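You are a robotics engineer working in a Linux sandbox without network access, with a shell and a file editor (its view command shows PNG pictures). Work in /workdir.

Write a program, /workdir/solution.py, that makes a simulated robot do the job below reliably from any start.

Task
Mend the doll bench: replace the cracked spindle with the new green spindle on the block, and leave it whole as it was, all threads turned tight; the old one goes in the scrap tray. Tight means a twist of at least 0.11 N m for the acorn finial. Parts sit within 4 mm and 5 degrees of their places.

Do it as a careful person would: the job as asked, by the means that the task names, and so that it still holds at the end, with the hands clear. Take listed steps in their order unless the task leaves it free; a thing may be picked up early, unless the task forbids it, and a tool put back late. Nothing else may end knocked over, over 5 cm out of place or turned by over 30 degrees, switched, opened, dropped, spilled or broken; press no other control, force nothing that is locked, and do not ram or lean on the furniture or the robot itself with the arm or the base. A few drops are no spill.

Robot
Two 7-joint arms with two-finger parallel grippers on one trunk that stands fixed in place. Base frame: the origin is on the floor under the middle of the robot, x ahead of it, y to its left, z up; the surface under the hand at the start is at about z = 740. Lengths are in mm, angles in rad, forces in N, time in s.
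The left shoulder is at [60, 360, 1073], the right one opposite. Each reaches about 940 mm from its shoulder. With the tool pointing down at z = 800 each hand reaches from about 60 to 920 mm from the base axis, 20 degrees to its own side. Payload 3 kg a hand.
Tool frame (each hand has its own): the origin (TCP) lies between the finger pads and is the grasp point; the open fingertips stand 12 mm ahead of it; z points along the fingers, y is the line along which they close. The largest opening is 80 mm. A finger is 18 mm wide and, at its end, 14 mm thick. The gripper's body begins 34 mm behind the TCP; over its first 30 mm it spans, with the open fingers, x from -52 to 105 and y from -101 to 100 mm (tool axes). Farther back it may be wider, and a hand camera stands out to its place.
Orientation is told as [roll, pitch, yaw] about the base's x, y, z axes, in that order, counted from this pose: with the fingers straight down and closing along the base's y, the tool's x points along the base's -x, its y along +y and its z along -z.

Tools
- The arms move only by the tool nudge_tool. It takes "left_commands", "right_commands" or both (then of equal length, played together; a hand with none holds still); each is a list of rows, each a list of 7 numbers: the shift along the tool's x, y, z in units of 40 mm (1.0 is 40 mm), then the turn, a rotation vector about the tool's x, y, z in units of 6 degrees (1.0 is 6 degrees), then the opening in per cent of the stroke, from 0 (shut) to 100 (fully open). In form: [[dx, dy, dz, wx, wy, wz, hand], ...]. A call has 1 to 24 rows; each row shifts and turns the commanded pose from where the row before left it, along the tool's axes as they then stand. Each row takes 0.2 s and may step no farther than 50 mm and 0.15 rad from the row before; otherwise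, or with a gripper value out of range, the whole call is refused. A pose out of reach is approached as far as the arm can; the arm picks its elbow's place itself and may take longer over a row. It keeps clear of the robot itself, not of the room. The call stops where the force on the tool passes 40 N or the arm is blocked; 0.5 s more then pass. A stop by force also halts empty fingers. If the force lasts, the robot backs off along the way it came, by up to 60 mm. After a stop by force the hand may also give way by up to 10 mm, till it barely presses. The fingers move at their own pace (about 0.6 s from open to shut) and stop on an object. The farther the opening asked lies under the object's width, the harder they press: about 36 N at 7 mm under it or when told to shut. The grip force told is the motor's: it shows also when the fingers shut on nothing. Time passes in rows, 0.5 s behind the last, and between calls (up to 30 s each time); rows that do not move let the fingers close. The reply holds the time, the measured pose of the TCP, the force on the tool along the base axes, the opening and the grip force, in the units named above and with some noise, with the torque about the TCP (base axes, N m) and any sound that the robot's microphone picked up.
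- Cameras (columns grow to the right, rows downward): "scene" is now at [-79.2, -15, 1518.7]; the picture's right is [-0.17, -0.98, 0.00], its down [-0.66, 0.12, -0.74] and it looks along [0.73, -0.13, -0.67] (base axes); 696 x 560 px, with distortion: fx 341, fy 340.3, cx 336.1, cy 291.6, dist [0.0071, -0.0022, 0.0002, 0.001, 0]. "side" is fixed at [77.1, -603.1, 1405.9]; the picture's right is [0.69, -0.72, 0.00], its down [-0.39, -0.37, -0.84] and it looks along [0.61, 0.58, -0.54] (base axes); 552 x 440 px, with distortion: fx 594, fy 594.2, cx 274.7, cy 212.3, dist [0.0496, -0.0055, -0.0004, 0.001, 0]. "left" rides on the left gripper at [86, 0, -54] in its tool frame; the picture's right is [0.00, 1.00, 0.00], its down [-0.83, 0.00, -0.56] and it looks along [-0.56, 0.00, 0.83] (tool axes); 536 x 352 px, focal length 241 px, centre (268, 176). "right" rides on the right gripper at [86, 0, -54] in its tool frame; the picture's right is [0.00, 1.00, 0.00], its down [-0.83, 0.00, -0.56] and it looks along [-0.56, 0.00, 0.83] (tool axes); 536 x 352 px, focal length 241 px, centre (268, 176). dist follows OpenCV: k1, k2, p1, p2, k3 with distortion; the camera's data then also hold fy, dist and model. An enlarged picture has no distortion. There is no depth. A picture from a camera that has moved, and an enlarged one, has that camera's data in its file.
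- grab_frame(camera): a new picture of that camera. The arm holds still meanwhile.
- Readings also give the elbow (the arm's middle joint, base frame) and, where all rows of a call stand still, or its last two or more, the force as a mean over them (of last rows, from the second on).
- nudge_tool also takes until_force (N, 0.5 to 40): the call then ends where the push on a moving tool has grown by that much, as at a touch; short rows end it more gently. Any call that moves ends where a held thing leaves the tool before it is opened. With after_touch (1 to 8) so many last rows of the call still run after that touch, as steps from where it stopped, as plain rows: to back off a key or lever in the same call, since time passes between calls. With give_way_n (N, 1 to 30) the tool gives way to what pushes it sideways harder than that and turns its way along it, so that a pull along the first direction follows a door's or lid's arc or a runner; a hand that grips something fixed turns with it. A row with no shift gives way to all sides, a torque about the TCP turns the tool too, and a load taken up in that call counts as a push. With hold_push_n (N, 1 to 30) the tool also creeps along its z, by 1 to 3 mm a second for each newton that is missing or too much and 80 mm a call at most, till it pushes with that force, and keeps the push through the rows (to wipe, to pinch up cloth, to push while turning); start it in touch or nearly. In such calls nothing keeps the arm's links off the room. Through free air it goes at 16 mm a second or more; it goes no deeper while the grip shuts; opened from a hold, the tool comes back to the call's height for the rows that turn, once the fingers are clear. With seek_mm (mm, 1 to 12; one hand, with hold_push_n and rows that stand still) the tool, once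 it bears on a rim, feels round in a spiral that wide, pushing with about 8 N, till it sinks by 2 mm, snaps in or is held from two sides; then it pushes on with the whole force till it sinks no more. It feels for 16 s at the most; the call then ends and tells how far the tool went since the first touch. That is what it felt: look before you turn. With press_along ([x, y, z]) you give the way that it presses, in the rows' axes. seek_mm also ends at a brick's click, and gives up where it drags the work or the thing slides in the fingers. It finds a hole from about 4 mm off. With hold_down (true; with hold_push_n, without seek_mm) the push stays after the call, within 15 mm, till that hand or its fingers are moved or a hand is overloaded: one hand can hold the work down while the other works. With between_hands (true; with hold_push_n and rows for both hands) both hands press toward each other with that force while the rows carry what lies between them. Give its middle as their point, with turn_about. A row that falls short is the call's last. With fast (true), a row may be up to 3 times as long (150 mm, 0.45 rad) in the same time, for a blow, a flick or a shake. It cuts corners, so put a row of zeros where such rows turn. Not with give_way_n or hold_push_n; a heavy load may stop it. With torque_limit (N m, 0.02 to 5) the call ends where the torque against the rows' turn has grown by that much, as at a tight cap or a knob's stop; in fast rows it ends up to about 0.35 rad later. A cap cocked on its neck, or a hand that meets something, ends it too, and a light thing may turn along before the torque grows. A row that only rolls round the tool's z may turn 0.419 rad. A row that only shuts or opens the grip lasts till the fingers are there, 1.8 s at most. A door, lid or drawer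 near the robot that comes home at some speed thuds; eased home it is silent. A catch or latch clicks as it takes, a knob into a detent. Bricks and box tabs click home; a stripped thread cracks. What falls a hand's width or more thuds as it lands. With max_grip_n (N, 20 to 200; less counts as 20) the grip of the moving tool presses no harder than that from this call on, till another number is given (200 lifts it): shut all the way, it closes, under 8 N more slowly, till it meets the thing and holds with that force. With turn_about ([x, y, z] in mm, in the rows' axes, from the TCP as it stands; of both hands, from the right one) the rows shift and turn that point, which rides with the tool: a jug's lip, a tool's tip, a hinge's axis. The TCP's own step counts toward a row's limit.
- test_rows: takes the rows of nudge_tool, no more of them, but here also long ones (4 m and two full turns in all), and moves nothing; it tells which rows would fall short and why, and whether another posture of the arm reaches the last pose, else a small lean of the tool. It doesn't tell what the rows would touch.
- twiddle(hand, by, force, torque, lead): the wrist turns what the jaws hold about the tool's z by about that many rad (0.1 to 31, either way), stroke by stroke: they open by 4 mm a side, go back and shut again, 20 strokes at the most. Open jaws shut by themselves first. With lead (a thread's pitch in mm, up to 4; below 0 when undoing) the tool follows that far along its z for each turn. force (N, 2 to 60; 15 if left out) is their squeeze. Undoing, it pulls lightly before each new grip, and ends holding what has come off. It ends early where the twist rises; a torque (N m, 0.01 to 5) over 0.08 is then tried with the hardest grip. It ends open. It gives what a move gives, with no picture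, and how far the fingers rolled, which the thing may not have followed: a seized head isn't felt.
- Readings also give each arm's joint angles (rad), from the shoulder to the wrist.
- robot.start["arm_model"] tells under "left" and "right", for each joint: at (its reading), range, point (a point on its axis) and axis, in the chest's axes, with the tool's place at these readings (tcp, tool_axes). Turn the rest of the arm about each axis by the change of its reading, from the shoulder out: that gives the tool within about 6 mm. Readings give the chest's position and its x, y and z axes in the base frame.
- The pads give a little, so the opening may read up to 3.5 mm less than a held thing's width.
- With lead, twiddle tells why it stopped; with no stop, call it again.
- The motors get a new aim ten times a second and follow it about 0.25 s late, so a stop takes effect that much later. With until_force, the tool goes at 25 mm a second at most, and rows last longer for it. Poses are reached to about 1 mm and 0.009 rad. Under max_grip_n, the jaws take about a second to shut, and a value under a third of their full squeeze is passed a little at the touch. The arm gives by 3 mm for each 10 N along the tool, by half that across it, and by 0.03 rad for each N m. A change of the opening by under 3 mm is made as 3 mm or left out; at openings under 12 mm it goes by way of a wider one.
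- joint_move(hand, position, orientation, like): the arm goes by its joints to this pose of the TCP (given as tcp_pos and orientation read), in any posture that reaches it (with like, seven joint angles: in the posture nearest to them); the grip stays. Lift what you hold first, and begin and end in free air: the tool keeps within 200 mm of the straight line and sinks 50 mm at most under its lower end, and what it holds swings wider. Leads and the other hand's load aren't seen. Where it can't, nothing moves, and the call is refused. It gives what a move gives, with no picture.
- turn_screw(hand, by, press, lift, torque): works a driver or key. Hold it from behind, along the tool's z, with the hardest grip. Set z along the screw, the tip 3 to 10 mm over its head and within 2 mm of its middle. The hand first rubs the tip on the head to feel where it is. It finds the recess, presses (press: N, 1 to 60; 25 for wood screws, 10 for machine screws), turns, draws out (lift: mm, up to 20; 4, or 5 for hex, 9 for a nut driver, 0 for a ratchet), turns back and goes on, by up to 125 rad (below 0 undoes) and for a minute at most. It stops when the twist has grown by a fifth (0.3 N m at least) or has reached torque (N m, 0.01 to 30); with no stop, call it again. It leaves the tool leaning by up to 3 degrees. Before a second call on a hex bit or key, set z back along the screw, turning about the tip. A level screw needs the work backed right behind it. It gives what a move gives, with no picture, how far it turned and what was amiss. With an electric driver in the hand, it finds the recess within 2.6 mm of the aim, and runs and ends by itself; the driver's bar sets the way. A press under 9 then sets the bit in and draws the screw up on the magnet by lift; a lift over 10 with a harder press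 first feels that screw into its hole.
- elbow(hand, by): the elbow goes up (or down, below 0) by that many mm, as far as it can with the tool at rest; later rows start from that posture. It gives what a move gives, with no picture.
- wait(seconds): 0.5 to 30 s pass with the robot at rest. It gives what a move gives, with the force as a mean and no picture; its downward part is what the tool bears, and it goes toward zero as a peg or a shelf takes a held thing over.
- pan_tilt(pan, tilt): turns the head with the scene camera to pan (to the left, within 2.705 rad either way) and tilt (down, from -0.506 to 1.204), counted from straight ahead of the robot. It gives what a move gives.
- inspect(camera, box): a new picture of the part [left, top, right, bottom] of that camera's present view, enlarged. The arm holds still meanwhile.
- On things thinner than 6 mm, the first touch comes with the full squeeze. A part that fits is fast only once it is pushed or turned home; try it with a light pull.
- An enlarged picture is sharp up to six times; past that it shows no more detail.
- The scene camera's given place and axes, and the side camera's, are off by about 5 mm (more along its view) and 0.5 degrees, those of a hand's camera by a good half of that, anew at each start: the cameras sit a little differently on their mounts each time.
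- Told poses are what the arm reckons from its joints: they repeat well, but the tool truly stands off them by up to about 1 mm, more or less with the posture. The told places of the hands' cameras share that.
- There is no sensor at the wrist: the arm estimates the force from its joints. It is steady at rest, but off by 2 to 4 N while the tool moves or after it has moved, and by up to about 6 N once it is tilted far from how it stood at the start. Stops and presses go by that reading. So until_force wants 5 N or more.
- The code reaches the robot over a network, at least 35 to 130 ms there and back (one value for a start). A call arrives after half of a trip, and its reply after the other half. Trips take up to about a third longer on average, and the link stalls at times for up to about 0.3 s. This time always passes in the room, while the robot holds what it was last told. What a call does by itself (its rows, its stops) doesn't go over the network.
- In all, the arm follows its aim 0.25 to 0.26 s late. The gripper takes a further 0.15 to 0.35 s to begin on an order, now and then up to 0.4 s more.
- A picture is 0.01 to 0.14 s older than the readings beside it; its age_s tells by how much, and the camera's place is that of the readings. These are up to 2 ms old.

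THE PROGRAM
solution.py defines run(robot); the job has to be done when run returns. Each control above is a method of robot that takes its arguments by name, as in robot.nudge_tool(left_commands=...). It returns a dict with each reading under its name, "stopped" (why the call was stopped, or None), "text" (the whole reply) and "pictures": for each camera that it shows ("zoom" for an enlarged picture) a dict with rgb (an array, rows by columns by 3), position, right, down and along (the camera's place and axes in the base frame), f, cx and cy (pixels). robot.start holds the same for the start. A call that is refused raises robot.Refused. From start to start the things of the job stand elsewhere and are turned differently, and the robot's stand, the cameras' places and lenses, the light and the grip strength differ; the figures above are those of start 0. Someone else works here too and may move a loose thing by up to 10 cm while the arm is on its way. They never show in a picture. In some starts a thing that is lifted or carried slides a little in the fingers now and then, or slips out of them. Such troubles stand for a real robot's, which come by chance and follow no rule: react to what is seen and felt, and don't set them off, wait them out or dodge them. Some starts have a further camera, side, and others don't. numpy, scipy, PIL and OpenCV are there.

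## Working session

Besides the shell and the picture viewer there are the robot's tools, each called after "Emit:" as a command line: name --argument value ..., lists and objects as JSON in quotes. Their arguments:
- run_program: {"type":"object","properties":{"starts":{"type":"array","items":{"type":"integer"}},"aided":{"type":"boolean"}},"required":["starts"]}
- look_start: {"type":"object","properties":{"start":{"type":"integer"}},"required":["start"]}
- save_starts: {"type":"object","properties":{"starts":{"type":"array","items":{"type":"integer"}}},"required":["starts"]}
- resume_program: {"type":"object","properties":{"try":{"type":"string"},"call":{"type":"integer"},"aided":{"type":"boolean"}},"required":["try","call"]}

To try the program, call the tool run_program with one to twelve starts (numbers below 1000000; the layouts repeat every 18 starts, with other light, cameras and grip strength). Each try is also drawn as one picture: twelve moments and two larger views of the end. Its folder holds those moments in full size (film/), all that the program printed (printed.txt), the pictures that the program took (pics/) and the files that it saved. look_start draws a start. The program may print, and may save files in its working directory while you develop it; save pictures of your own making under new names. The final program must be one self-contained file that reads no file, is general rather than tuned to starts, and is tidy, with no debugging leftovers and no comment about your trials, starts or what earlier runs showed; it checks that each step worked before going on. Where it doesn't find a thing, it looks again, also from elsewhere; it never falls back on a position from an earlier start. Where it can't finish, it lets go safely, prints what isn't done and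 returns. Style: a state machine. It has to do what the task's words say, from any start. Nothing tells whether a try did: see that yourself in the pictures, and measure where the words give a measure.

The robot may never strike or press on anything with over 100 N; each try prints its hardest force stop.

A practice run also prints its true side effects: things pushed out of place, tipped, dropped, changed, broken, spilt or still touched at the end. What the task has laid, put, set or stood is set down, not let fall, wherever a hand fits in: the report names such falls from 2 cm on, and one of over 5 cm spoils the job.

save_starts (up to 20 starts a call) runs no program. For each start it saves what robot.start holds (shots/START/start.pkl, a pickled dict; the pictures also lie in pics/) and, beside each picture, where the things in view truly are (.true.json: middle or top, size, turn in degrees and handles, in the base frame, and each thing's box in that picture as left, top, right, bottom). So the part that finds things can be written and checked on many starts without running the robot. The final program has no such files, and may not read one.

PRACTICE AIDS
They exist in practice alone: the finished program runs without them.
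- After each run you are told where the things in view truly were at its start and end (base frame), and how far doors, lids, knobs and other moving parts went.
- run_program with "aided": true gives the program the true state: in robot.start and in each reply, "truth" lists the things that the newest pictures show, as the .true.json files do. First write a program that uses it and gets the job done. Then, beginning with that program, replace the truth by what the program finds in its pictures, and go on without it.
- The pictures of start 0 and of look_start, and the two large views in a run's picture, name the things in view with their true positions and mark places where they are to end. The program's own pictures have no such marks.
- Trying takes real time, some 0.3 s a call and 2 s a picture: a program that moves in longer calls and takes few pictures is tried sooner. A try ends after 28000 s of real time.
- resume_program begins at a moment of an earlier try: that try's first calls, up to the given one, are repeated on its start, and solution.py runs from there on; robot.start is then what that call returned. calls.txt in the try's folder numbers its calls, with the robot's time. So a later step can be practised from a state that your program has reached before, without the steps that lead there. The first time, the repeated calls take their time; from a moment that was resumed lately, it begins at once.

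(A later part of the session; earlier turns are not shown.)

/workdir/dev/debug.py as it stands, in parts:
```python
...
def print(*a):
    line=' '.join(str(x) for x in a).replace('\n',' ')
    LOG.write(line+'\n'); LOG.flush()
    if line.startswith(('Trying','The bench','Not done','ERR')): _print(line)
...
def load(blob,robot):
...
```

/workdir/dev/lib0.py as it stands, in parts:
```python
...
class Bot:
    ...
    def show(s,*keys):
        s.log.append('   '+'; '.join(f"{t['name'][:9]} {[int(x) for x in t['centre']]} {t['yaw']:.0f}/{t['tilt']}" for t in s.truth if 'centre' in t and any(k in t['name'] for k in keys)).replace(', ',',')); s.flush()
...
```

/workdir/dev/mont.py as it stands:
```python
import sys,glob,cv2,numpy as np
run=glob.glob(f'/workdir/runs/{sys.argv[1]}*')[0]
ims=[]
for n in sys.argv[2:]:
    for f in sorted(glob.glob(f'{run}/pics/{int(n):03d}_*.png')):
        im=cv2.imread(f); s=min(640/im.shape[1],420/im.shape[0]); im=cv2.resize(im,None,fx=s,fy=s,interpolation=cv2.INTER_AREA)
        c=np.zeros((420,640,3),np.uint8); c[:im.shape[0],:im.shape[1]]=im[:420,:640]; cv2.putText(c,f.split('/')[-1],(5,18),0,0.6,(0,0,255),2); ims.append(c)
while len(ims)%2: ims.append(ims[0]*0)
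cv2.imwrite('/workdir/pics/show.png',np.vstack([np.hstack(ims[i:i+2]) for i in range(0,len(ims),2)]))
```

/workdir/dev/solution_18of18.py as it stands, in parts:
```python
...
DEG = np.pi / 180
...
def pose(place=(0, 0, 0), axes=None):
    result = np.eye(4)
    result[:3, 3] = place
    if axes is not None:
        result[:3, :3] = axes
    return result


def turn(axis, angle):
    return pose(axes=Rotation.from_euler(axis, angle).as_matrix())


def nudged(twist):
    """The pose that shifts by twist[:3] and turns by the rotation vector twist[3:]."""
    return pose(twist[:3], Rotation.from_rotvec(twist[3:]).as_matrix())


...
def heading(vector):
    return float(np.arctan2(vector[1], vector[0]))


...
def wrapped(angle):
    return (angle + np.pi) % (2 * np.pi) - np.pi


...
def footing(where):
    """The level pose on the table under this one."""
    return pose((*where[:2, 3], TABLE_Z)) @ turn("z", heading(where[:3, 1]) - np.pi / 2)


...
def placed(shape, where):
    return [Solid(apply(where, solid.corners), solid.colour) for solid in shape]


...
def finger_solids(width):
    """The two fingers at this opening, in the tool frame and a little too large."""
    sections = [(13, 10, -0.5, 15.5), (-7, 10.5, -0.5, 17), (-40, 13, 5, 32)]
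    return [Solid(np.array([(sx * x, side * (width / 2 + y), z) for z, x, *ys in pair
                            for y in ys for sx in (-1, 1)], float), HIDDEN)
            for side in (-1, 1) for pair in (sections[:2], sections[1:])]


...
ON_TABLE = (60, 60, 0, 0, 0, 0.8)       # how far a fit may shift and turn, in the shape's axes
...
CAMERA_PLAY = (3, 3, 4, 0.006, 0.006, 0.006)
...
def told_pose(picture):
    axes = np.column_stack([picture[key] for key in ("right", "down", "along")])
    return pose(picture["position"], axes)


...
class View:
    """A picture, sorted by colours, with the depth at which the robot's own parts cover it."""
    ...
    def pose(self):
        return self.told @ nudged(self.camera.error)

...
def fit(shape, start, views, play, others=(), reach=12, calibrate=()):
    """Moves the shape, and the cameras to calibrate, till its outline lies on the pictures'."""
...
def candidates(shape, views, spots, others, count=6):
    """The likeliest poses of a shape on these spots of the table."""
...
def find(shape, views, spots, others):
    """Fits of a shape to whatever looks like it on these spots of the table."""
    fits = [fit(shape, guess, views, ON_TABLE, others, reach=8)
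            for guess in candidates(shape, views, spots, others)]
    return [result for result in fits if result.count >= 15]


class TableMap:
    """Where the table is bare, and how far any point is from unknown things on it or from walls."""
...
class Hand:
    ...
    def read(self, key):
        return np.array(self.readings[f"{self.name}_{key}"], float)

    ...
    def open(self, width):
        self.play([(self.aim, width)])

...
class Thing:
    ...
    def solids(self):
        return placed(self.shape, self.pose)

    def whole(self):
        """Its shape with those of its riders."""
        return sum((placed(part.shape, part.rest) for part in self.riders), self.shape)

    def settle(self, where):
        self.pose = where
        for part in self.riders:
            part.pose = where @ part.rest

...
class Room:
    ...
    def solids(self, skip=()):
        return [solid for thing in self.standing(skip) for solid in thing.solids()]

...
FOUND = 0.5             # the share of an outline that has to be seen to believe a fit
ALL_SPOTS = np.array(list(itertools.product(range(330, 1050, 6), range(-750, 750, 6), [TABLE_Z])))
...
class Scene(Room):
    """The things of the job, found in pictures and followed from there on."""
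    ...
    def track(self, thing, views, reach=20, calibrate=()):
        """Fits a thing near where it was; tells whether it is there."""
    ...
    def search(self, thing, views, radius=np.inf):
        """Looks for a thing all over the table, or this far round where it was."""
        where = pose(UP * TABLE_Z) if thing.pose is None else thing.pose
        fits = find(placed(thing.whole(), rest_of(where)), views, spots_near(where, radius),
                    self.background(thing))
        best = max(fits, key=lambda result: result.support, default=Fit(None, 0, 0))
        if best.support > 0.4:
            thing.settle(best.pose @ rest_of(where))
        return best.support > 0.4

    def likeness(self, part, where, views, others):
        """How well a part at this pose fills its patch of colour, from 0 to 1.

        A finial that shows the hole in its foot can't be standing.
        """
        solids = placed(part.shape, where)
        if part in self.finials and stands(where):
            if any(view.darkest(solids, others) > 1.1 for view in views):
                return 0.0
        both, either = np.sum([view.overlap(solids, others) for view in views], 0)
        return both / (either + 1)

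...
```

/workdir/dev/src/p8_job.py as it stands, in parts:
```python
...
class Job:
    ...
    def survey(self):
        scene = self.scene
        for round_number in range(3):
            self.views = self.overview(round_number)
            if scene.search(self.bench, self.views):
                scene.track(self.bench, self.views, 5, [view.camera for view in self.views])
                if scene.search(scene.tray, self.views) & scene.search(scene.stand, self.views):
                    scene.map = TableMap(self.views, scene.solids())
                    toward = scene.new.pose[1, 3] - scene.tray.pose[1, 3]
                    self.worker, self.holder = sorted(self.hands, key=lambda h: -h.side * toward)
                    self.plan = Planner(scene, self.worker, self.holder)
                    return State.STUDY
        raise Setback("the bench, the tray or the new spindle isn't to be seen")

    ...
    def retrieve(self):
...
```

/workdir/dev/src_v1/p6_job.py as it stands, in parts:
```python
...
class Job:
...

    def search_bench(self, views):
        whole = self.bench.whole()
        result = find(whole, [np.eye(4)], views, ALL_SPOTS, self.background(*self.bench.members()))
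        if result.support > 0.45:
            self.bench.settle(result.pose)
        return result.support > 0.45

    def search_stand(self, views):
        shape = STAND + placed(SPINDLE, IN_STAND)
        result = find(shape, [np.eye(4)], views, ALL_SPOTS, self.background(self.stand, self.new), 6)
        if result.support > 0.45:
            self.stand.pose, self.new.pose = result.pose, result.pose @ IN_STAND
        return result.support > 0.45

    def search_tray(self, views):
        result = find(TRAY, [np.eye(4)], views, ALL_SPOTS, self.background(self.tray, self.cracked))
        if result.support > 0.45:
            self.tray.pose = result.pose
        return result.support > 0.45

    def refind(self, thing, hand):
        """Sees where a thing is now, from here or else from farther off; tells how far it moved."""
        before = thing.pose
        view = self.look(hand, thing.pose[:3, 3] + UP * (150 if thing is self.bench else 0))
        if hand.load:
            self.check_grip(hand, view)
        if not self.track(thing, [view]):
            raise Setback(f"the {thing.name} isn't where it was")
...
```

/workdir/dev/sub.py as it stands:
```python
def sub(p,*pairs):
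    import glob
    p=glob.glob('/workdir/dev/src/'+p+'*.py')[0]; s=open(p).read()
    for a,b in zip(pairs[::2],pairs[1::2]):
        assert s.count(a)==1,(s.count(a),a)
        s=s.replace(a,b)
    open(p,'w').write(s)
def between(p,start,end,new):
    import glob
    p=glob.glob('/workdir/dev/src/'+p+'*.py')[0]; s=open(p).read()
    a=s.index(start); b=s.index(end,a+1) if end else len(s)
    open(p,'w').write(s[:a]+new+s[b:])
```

```bash
cd /workdir
head -5 runs/068_start1060/printed.txt | cut -c1-200; ls runs/068_start1060/pics/*.png | sed 's/.*\///; s/.png//' | head -30 | tr '\n' ' '; sed -n '/^class View/,/^class TableMap/p' dev/src/p2_vision.py; python3 dev/mont.py 068_start1060 3 4 5; python3 -c "
import cv2; im=cv2.imread('pics/show.png'); cv2.imwrite('pics/show.png',cv2.resize(im,None,fx=.8,fy=.8,interpolation=cv2.INTER_AREA))"
```

```text
Trying to turn the bench to suit both hands: the right hand can't get at the crest board.
Trying to shift the bench to where there is room: the right hand can't get at the crest board.
Trying to take off the finials, the crest board and the rail: the holder doesn't bear on the seat.
Trying to take off the finials, the crest board and the rail: the holder doesn't bear on the seat.
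Trying to take off the finials, the crest board and the rail: the holder doesn't bear on the seat.
000_left 000_right 000_scene 000_side 003_left 004_right 005_scene 012_right 016_right 018_right 022_zoom 032_left 033_right 034_scene 040_right 052_right 063_right 087_left 088_right 089_scene 091_right 109_left 110_right 111_scene 114_right 132_left 133_right 134_scene 137_right 153_left class View:
    """A picture, sorted by colours, with the depth at which the robot's own parts cover it."""

    def __init__(self, camera, picture, fingers, balls):
        self.camera = camera
        self.told = told_pose(picture)
        self.focal = picture["f"]
        self.centre = np.array([picture["cx"], picture["cy"]]) - 0.5
        rgb = picture["rgb"].astype(np.float32)
        self.size = np.array(rgb.shape[1::-1])
        self.cover = np.where(self.draw(fingers)[0] > 0, 0, np.inf)
        for middle, radius in balls:
            depth = apply(np.linalg.inv(self.pose), middle)[2] - radius
            inside = self.draw([Solid(middle + radius * BALL_CORNERS, HIDDEN)])[0] > 0
            self.cover[inside] = np.minimum(self.cover[inside], depth)
        self.cover = ndimage.minimum_filter(self.cover, 5)
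        self.masked = self.cover < np.inf

        r, g, b = cv2.split(cv2.GaussianBlur(rgb, (0, 0), 0.6))
        self.tint = {GREEN: g - r, YELLOW: (r + g) / 2 - b, GREY: b - r, PALE: r - b}
        r, g, b = np.log(r + 8), np.log(g + 8), np.log(b + 8)
        green = ramp(g - np.maximum(r, b), 0.1, 0.26)
        yellow = np.minimum(ramp(np.minimum(r, g) - b, 0.55, 0.85), ramp(r - g, -0.15, -0.05))
        warmth = cv2.GaussianBlur(r - b, (0, 0), 1.0)
        dull = (green + yellow < 0.3) & ~self.masked
        table = dull & (self.draw([WORKTOP])[0] > 0)
        table |= np.sum(table) < 500
        warmth -= np.percentile(warmth[table], 70, method="nearest")
        light = g - np.median(g[table & (abs(warmth) < 0.06)])
        grey = ramp(-warmth, 0.1, 0.26) * ramp(-light, -0.25, -0.05) * (1 - green)
        pale = ramp(warmth, 0.05, 0.17) * (1 - green) * (1 - yellow)
        self.light = light
        self.match = {GREEN: green, YELLOW: yellow, GREY: grey, PALE: pale}
        self.wood = dull & (abs(warmth) + 0.2 * np.maximum(light, 0) < 0.13)

    @property
    def pose(self):
        return self.told @ nudged(self.camera.error)

    def pixels(self, local):
        return local[..., :2] / np.maximum(local[..., 2:], 1.0) * self.focal + self.centre

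    def project(self, points):
        return self.pixels(apply(np.linalg.inv(self.pose), points))

    def lookup(self, image, pixels, outside):
        x, y = np.moveaxis(np.rint(pixels).astype(int), -1, 0)
        inside = (x >= 0) & (y >= 0) & (x < self.size[0]) & (y < self.size[1])
        return np.where(inside, image[y * inside, x * inside], outside)

    def draw(self, solids):
        """An image of the solids' colours, the highest on top, and their rims in camera axes."""
        inverse = np.linalg.inv(self.pose)
        labels = np.zeros(self.size[::-1], np.uint8)
        rims = [None] * len(solids)
        for i in np.argsort([solid.corners[:, 2].max() for solid in solids], kind="stable"):
            local = apply(inverse, solids[i].corners)
            ahead, behind = local[local[:, 2] >= 10], local[local[:, 2] < 10]
            if len(ahead) < 3:
                continue
            share = (ahead[:, None, 2:] - 10) / (ahead[:, None, 2:] - behind[:, 2:])
            cuts = ahead[:, None] + share * (behind - ahead[:, None])
            local = np.vstack([ahead, cuts.reshape(-1, 3)])
            pixels = self.pixels(local).astype(np.float32)
            hull = cv2.convexHull(pixels, returnPoints=False)[:, 0]
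            cv2.fillConvexPoly(labels, np.rint(pixels[hull] * 8).astype(np.int32),
                               solids[i].colour, shift=3)
            rims[i] = local[hull]
        return labels, rims

    def taken_by(self, solids):
        """The pixels on or next to these solids."""
        return ndimage.maximum_filter(self.draw(solids)[0], 5) > 0

    def overlap(self, solids, others):
        """Pixels that both the solids and their patch of colour cover, and that either does."""
        colour = min(solid.colour for solid in solids)
        free = ~self.taken_by(others) & ~self.masked
        drawn, seen = self.draw(solids)[0] == colour, (self.match[colour] > 0.5) & free
        patches, _ = ndimage.label(seen)
        seen = np.isin(patches, patches[drawn & seen])
        seen = ndimage.binary_dilation(seen) & free
        return np.sum(drawn & seen), np.sum(drawn & free | seen) + 0.15 * np.sum(drawn & ~free)

    def darkest(self, solids, others):
        """How much darker the darkest spot on the solids is than what lies round it."""
        inside = (self.draw(solids)[0] > 0) & ~self.taken_by(others) & ~self.masked
        inside = ndimage.binary_erosion(inside, iterations=3)
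        size = int(0.4 * np.sqrt(inside.sum())) | 1
        dips = ndimage.grey_closing(self.light, size) - self.light
        return ndimage.uniform_filter(dips, 3)[inside].max(initial=0)

    def outline(self, solids, others):
        """Points on the colour edges that the solids should show, with normals and colours."""
        labels, rims = self.draw(solids + others)
        shown = [(rim, solid.colour) for rim, solid in zip(rims, solids)
                 if rim is not None and solid.colour != HIDDEN]
        if not shown:
            return np.zeros((0, 3)), np.zeros((0, 2)), np.zeros(0, int)
        starts = np.vstack([rim for rim, _ in shown])
        ends = np.vstack([np.roll(rim, -1, 0) for rim, _ in shown])
        colours = np.concatenate([np.full(len(rim), colour) for rim, colour in shown])
        steps = self.pixels(ends) - self.pixels(starts)
        lengths = np.linalg.norm(steps, axis=1) + 1e-9
        total = np.cumsum(lengths)
        along = np.arange(0.5, total[-1], np.clip(total[-1] / 400, 1.5, 4))
        edge = np.searchsorted(total, along)
        share = (1 - (total[edge] - along) / lengths[edge])[:, None]
        near, far = (1 - share) / starts[edge, 2:], share / ends[edge, 2:]
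        points = (starts[edge] * near + ends[edge] * far) / (near + far)
        normals = steps[edge, ::-1] * (1, -1) / lengths[edge, None]
        colours = colours[edge]
        pixels = self.pixels(points)
        inner = self.lookup(labels, pixels - 1.2 * normals, HIDDEN)
        outer = self.lookup(labels, pixels + 2.2 * normals, HIDDEN)
        plain = colours == PLAIN
        keep = (inner == colours) & (outer != colours) & (outer != HIDDEN)
        keep &= ~plain | (outer == GREEN) | (outer == YELLOW)
        keep &= points[:, 2] < self.lookup(self.cover, pixels, 0)
        normals[plain] *= -1
        return points[keep], normals[keep], np.where(plain, outer, colours)[keep]

    def relief(self, solids, shifts, within):
        """For each shift of the solids, the share of their outline where the brightness changes."""
        points, normals, _ = self.outline(solids, [])
        pixels = self.project(apply(self.pose, points) + shifts[:, None])
        x, y = (self.lookup(ndimage.gaussian_filter(self.light, 1, order), pixels, 0)
                for order in ((0, 1), (1, 0)))
        nx, ny = normals.T
        across = abs(x * nx + y * ny) - abs(x * ny - y * nx)
        counted = self.lookup(within & ~self.masked, pixels, False)
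        return (ramp(across, 0.005, 0.025) * counted).sum(1) / ((0.7 * counted + 0.3).sum(1) + 1)

    def edges(self, pixels, normals, colours, reach):
        """How far along each normal the picture's edge lies, and how clear it is (0 to 1)."""
        offsets = np.arange(-reach - 3, reach + 3.1, 0.5)
        lines = pixels[:, None] + normals[:, None] * offsets[:, None]
        match, tint = np.zeros((2,) + lines.shape[:2])
        for colour in np.unique(colours):
            rows = colours == colour
            match[rows] = sample(self.match[colour], lines[rows])
            tint[rows] = sample(self.tint[colour], lines[rows])
        smooth = ndimage.uniform_filter1d(match, 3, axis=1)
        drop = smooth[:, 3:-9] - smooth[:, 9:-3]
        best = np.argmax(drop * (1 - 0.4 * abs(offsets[6:-6]) / reach), axis=1)
        rows = np.arange(len(best))
        window = best[:, None] + np.arange(2, 11)
        slope = np.maximum(-np.gradient(tint, axis=1)[rows[:, None], window], 1e-6) ** 2
        return (slope * offsets[window]).sum(1) / slope.sum(1), ramp(drop[rows, best], 0.2, 0.6)


def fit(shape, start, views, play, others=(), reach=12, calibrate=()):
    """Moves the shape, and the cameras to calibrate, till its outline lies on the pictures'."""
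    play = np.concatenate([play] + [CAMERA_PLAY] * len(calibrate)) + 1e-9
    state = np.concatenate([np.zeros(6)] + [camera.error for camera in calibrate])
    reaches = [r for r in (30, 20, 12, 8, 5) if r <= reach] + [3, 3, 3]
    for reach in reaches:
        where = start @ nudged(state[:6])
        slopes, misses, weights = [], [], []
        for view in views:
            points, normals, colours = view.outline(placed(shape, where), list(others))
            miss, weight = view.edges(view.pixels(points), normals, colours, reach)
            pull = np.column_stack([normals, -(normals * points[:, :2]).sum(1) / points[:, 2]])
            pull *= view.focal / points[:, 2:]
            to_shape = np.linalg.inv(where) @ view.pose
            own_pull = pull @ to_shape[:3, :3].T
            slope = np.zeros((len(points), len(state)))
            slope[:, :6] = np.hstack([own_pull, np.cross(apply(to_shape, points), own_pull)])
            if view.camera in calibrate:
                first = 6 + 6 * calibrate.index(view.camera)
                slope[:, first:first + 6] = -np.hstack([pull, np.cross(points, pull)])
            slopes.append(slope)
            misses.append(miss)
            weights.append(weight)
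        slope, miss, weight = np.vstack(slopes) * play, np.hstack(misses), np.hstack(weights)
        left = miss
        for scale in (0.6, 0.4, 0.25, 0.2):
            weighed = slope.T * weight / (1 + (left / (scale * reach)) ** 2) / 2
            step = np.linalg.solve(weighed @ slope + np.eye(len(state)),
                                   weighed @ miss - state / play)
            left = miss - slope @ step
        state += step * play
        for i, camera in enumerate(calibrate):
            camera.error = state[6 + 6 * i:12 + 6 * i].copy()
    agree = weight * (abs(left) < 1.5)
    leverage = np.column_stack([np.ones(len(left)), abs(slope[:, :6][:, play[:6] > 10])])
    support = np.min(agree @ leverage / (leverage.sum(0) + 1e-9))
    return Fit(start @ nudged(state[:6]), float(support), len(left))


def candidates(shape, views, spots, others, count=6):
    """The likeliest poses of a shape on these spots of the table."""
    solids = [solid for solid in shape if solid.colour < PLAIN]
    random = np.random.default_rng(0)
    core, colours = [], []
    for solid in solids:
        number = int(np.clip(np.ptp(solid.corners, axis=0).max() / 8, 2, 20))
        core.append(random.dirichlet(np.full(len(solid.corners), 2 / len(solid.corners)), number)
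                    @ solid.corners)
        colours += [solid.colour] * number
    core, colours = np.vstack(core), np.array(colours)
    corners = np.vstack([solid.corners for solid in solids])
    low, high = corners.min(0) - 16, corners.max(0) + 16
    shares = [(x, y, 0.5) for x in np.linspace(0, 1, 5) for y in np.linspace(0, 1, 5)
              if {x, y} & {0, 1}]
    halo = low + np.array(shares) * (high - low)
    anchor = core[np.argmin(np.linalg.norm(core[:, :2], axis=1))]

    maps = []
    for view in views:
        unseen = view.taken_by(others) | view.masked
        match = {c: ndimage.maximum_filter(view.match[c], 3) for c in set(colours)}
        match[0] = np.maximum.reduce(list(match.values()))
        maps.append({c: np.where(unseen, np.nan, image) for c, image in match.items()})

    def shows(points, colour):
        values = np.array([view.lookup(match[colour], view.project(points), np.nan)
                           for view, match in zip(views, maps)])
        axes = (0,) + tuple(range(2, values.ndim))
        return np.nansum(values, axes) / (np.isfinite(values).sum(axes) + 0.1 * values[0, 0].size)

    if len(spots):
        spots = spots[shows(spots + anchor * UP, 0) > 0.45]
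    if not len(spots):
        return []
    size = np.ptp(corners[:, :2], axis=0).max()
    yaws = np.arange(0, 360, 6 if size > 50 else 360) * DEG
    scores = np.zeros((len(spots), len(yaws)))
    for k, yaw in enumerate(yaws):
        for colour in set(colours):
            points = apply(turn("z", yaw), core[colours == colour])
            scores[:, k] += shows(spots[:, None] + points, colour) / len(set(colours))
        scores[:, k] -= 0.7 * shows(spots[:, None] + apply(turn("z", yaw), halo), 0)
    found = []
    while len(found) < count and scores.max() > 0.2:
        i, k = np.unravel_index(scores.argmax(), scores.shape)
        found.append(pose(spots[i]) @ turn("z", yaws[k]))
        close = np.linalg.norm(spots - spots[i], axis=1) < 25
        scores[np.ix_(close, abs(wrapped(yaws - yaws[k])) < 0.5)] = 0
    return found


def find(shape, views, spots, others):
    """Fits of a shape to whatever looks like it on these spots of the table."""
    fits = [fit(shape, guess, views, ON_TABLE, others, reach=8)
            for guess in candidates(shape, views, spots, others)]
    return [result for result in fits if result.count >= 15]


class TableMap:
```

View /workdir/pics/show.png

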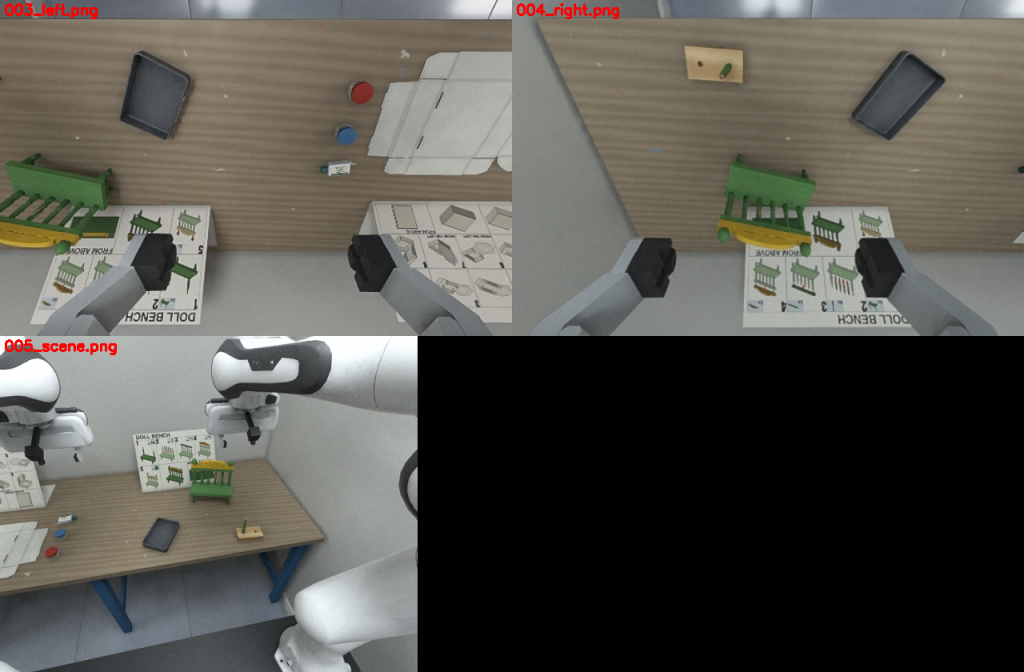

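```bash
cd /workdir && cat runs/068_start1060/pics/003_left.json | tr -d '\n ' | cut -c1-400; echo; sed -n '1,/^class View/p' dev/src/p2_vision.py | sed -n '5,200p'; head -30 dev/vt.py | cut -c1-200
```

```text
{"position":[433.6,250.4,1253.6],"right":[0.0014,1.0,-0.0021],"down":[0.8273,0.0,0.5617],"along":[0.5617,-0.0025,-0.8273],"f":241.3,"cx":268.0,"cy":176.0,"age_s":0.026}

Fit = namedtuple("Fit", "pose support count")
ON_TABLE = (60, 60, 0, 0, 0, 0.8)       # how far a fit may shift and turn, in the shape's axes
ROUND_ON_TABLE = (60, 60, 0, 0, 0, 0)
CAMERA_PLAY = (3, 3, 4, 0.006, 0.006, 0.006)
WORKTOP = block((480, 900), (-550, 450), (TABLE_Z - 1, TABLE_Z), PLAIN)
BALL_CORNERS = np.array([c for c in itertools.product((-1, 0, 1), repeat=3) if any(c)], float)
BALL_CORNERS *= 1.15 / np.linalg.norm(BALL_CORNERS, axis=1, keepdims=True)


def ramp(value, low, high):
    return np.clip((value - low) / (high - low), 0, 1).astype(np.float32)


def sample(image, pixels):
    """The image's values at these (x, y) places, 0 outside it."""
    return ndimage.map_coordinates(image, [pixels[..., 1], pixels[..., 0]], order=1)


def told_pose(picture):
    axes = np.column_stack([picture[key] for key in ("right", "down", "along")])
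    return pose(picture["position"], axes)


class Camera:
    """A camera, with what is known of how it sits differently from the way it is told."""

    def __init__(self, name, picture, carrier=np.eye(4)):
        self.name = name
        self.mount = np.linalg.inv(carrier) @ told_pose(picture)
        self.focal, self.centre = picture["f"], np.array([picture["cx"], picture["cy"]])
        self.size = np.array(picture["rgb"].shape[1::-1])
        self.error = np.zeros(6)

    def box(self, points, carrier=np.eye(4)):
        """The part of the picture that shows these points."""
        local = apply(np.linalg.inv(carrier @ self.mount), points)
        pixels = local[:, :2] / np.maximum(local[:, 2:], 10) * self.focal + self.centre
        low = np.clip(pixels.min(0), 0, self.size - 61)
        return [int(x) for x in (*low, *np.clip(pixels.max(0), low + 60, self.size - 1))]


class View:
import sys,pickle,json,glob,time
import numpy as np,cv2
np.set_printoptions(suppress=True,precision=2,linewidth=170)
import os
src=''.join(open(f).read() for f in sorted(glob.glob('/workdir/dev/src/p*.py')))
exec(compile(src,'sol','exec'),globals())
def whole(acorns=True,crest=True,rail=True,skip=None):
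    s=list(FRAME)
    for x in SPINDLE_XS:
        if x!=skip: s+=placed(SPINDLE,pose((x,0,SPINDLE_Z)))
    if rail: s+=placed(RAIL,pose((0,0,RAIL_Z)))
    if crest: s+=placed(CREST,pose((0,0,CREST_Z)))
    if acorns:
        for x in POST_XS: s+=placed(ACORN,pose((x,0,ACORN_Z)))
    return s
def overlay(view,rgb,solids,others=(),s=2):
    im=cv2.resize(np.ascontiguousarray(rgb[...,::-1]),None,fx=s,fy=s,interpolation=cv2.INTER_CUBIC)
    m=cv2.resize(view.masked.astype(np.uint8),None,fx=s,fy=s,interpolation=cv2.INTER_NEAREST)
    cs,_=cv2.findContours(m,cv2.RETR_LIST,cv2.CHAIN_APPROX_NONE); cv2.drawContours(im,cs,-1,(255,255,0),1)
    if solids:
        p,n,c=view.outline(solids,list(others)); px=view.pixels(p)
        miss,w=view.edges(px,n,c,3)
        for q,mi,wi in zip(px,miss,w):
            cv2.circle(im,tuple(np.rint(((q+0.5)*s-0.5)*8).astype(int)),8,(255,0,255) if wi>0.5 and abs(mi)<1.5 else (0,0,255),-1,cv2.LINE_AA,3)
    return im
def grid(ims,cols):
    h=max(i.shape[0] for i in ims); w=max(i.shape[1] for i in ims)
    ims=[np.pad(i,((0,h-i.shape[0]),(0,w-i.shape[1]),(0,0))) for i in ims]
    while len(ims)%cols: ims.append(ims[0]*0)
    return np.vstack([np.hstack(ims[i:i+cols]) for i in range(0,len(ims),cols)])
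```

```bash
cd /workdir && cat > dev/fin.py <<'E'
"""helpers to replay pictures of final-build runs: fview(run,n,cams,width), survey(run) -> scene,views,cams"""
exec(open('/workdir/dev/off.py').read())
def fpic(run,n):
    f=glob.glob(f'/workdir/runs/{run}/pics/{n:03d}_*.png')[0]; p=json.load(open(f[:-4]+'.json')); p['rgb']=cv2.imread(f)[...,::-1]
    return f.split('_')[-1][:-4],p
MOUNT=pose((86,0,-54),np.array([[0,1,0],[-0.829,0,-0.559],[-0.559,0,0.829]]).T)
def fcams():
    cams={}
    for k in ('left','right','scene'):
        c=cams[k]=object.__new__(Camera); c.error=np.zeros(6); c.name=k
    return cams
def fview(run,n,cams,width=80,name=None):
    k,p=fpic(run,n); k=name or k
    if k=='zoom': k='left' if p['position'][1]>-100 else 'right'
    v=View(cams[k],p,[] if k=='scene' else placed(finger_solids(width),told_pose(p)@np.linalg.inv(MOUNT)),[]); v.rgb=p['rgb']; return v
def picnums(run): return [(int(os.path.basename(f).split('_')[0]),f.split('_')[-1][:-4]) for f in sorted(glob.glob(f'/workdir/runs/{run}/pics/*.png'))]
def survey(run,study=True):
    cams=fcams(); ns=[x for x in picnums(run) if x[0]]; sc=Scene([],cams['scene']); views=[fview(run,n,cams) for n,_ in ns[:3]]
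    sc.search(sc.bench,views); sc.track(sc.bench,views,5,[v.camera for v in views]); sc.search(sc.tray,views); sc.search(sc.stand,views)
    if study:
        for n,k in ns[3:]:
            if k=='zoom': break
            views.append(fview(run,n,cams,60))
        sc.track(sc.bench,views,12,list(cams.values())); [sc.track(t,views,8) for t in (sc.tray,sc.new)]
    sc.map=TableMap(views,sc.solids())
    return sc,views,cams
E
cat > /tmp/a.py <<'E'
exec(open('/workdir/dev/fin.py').read())
for run in sys.argv[1:]:
    cams=fcams(); ns=[x for x in picnums(run) if x[0]]; sc=Scene([],cams['scene']); views=[fview(run,n,cams) for n,_ in ns[:3]]
    fs=find(sc.bench.whole(),views,ALL_SPOTS,[])
    out=[]
    for r in fs:
        for c in cams.values(): c.error=np.zeros(6)
        r2=fit(sc.bench.whole(),r.pose,views,ON_TABLE,[],5,[v.camera for v in views])
        out.append(f"{r.pose[:2,3].round()} {heading(r.pose[:3,0])/DEG:.0f} s{r.support:.2f}>{r2.support:.2f}")
    print(run[-4:],' | '.join(out[:4]))
E
python3 /tmp/a.py 068_start1060 066_start1042 064_start2068 068_start1058 068_start1059 067_start1052
```

```text
1060 [ 826. -248.] 75 s0.49>0.70 | [ 828. -251.] -105 s0.39>0.84 | [ 826. -247.] 75 s0.49>0.70 | [ 817. -280.] 74 s0.23>0.22
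1042 [ 826. -252.] 75 s0.60>0.69 | [ 827. -253.] -105 s0.73>0.85 | [ 826. -252.] 75 s0.60>0.69 | [ 817. -285.] 75 s0.23>0.23
2068 [ 822. -251.] 73 s0.45>0.70 | [ 824. -252.] -106 s0.63>0.85 | [ 822. -251.] 73 s0.45>0.70 | [ 813. -285.] 71 s0.21>0.23
1058 [ 724. -185.] 76 s0.45>0.69 | [ 725. -185.] -104 s0.65>0.87 | [ 725. -185.] -104 s0.65>0.86 | [ 728. -188.] 79 s0.36>0.69
1059 [755. -79.] 50 s0.42>0.67 | [753. -77.] -131 s0.56>0.93 | [ 731. -102.] 47 s0.13>0.17 | [ 729. -102.] -132 s0.34>0.38
1052 [ 773. -209.] 82 s0.39>0.76 | [ 774. -209.] -98 s0.56>0.93 | [ 768. -218.] 78 s0.25>0.75 | [ 766. -210.] 81 s0.39>0.76
```

```bash
cd /workdir && python3 - <<'E'
exec(open('dev/sub.py').read())
sub('p6','''    def likeness(self, part, where, views, others):
''','''    def search_bench(self, views):
        """Finds the bench, and by it how the cameras sit; tells whether it is beyond doubt.

        Its back looks the same from both sides, so each guess is tried both ways round.
        """
        shape, trials = self.bench.whole(), []
        cameras = list(dict.fromkeys(view.camera for view in views))
        for guess, yaw in itertools.product(candidates(shape, views, ALL_SPOTS, []), (0, np.pi)):
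            for camera in cameras:
                camera.error = np.zeros(6)
            result = fit(shape, guess @ turn("z", yaw), views, ON_TABLE, reach=8)
            result = fit(shape, result.pose, views, ON_TABLE, reach=5, calibrate=cameras)
            trials.append((result, [camera.error for camera in cameras]))
        if not trials:
            return False
        best, errors = max(trials, key=lambda trial: trial[0].support * (trial[0].count > 100))
        for camera, error in zip(cameras, errors):
            camera.error = error
        rival = max(result.support * (result.pose[:3, 0] @ best.pose[:3, 0] < 0)
                    for result, _ in trials)
        sure = best.support > max(FOUND, rival + 0.05)
        if sure:
            self.bench.settle(footing(best.pose))
        return sure

    def likeness(self, part, where, views, others):
''','''        """Looks for a thing all over the table, or this far round where it was."""
''','''        """Looks for a thing all over the table, or this far round where it was."""
''')
sub('p8','''            if scene.search(self.bench, self.views):
                scene.track(self.bench, self.views, 5, [view.camera for view in self.views])
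''','''            if scene.search_bench(self.views):
''')
s=open('dev/fin.py').read().replace("sc.search(sc.bench,views); sc.track(sc.bench,views,5,[v.camera for v in views]);","sc.search_bench(views);"); open('dev/fin.py','w').write(s)
E
cat > /tmp/a.py <<'E'
exec(open('/workdir/dev/fin.py').read())
YAW=dict(zip([14,15,16,17,0,1,2,3,4,5,6,7,8,9,10,11,12,13],[-103,-131,-106,-61,-39,-81,-53,-133,-34,-71,-39,-151,-99,-121,-117,-28,-94,-82]))
_fit=fit; R=[]
def fit(*a,**k):
    r=_fit(*a,**k)
    if k.get('calibrate'): R.append(r)
    return r
runs=[os.path.basename(r) for r in sorted(glob.glob('/workdir/runs/06[3678]_*'))][int(sys.argv[1])::2]
rng=np.random.default_rng(1)
for run in runs:
    out=[]
    for k in (0,1):
        cams=fcams(); ns=[x for x in picnums(run) if x[0]]; sc=Scene([],cams['scene']); views=[fview(run,n,cams) for n,_ in ns[:3]]
        for v in views: v.told=v.told@nudged(k*rng.normal(size=6)*np.array(CAMERA_PLAY)*(1 if v.camera.name=='scene' else .55))
        R.clear(); t=time.process_time(); ok=sc.search_bench(views); t=time.process_time()-t
        good=[abs(wrapped(heading(r.pose[:3,0])-YAW[int(run[-4:])%18]*DEG))<.1 for r in R]
        a=max([r.support for r,g in zip(R,good) if g]+[0]); b=max(r.support for r,g in zip(R,good) if not g)
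        rest=ok and sc.search(sc.tray,views) & sc.search(sc.stand,views)
        out.append(f"{'' if ok else 'NO'}{'' if rest else 'x'}{a*100:.0f}/{b*100:.0f}")
    builtins.print(run[-4:],*out,end=' | ',flush=True)
builtins.print(f'cpu {t:.1f}')
E
export OMP_NUM_THREADS=1 OPENBLAS_NUM_THREADS=1; python3 /tmp/a.py 0 > /tmp/a0 & python3 /tmp/a.py 1 > /tmp/a1; wait; cat /tmp/a0 /tmp/a1
```

```text
1029 93/66 92/68 | 1033 91/69 91/68 | 1040 93/72 93/72 | 1042 85/69 85/70 | 1044 87/63 88/63 | 1046 90/67 89/67 | 1048 91/65 88/65 | 1050 91/52 88/55 | 1052 93/76 93/77 | 1054 94/66 92/66 | 1056 95/74 94/74 | 1058 87/69 86/69 | 1060 84/71 83/71 | 1062 88/64 89/65 | 1064 89/67 89/68 | 1066 91/65 88/64 | 1068 92/56 91/57 | cpu 2.6
1031 96/64 94/65 | 1039 96/78 84/66 | 1041 95/69 95/69 | 1043 89/66 89/66 | 1045 91/68 93/67 | 1047 92/68 91/67 | 1049 88/62 89/61 | 1051 92/68 91/66 | 1053 92/64 93/65 | 1055 87/46 87/47 | 1057 93/79 93/79 | 1059 93/67 93/68 | 1061 93/68 NOx73/68 | 1063 93/66 93/68 | 1065 94/69 93/67 | 1067 94/64 94/64 | 1069 93/67 92/66 | cpu 2.9
```

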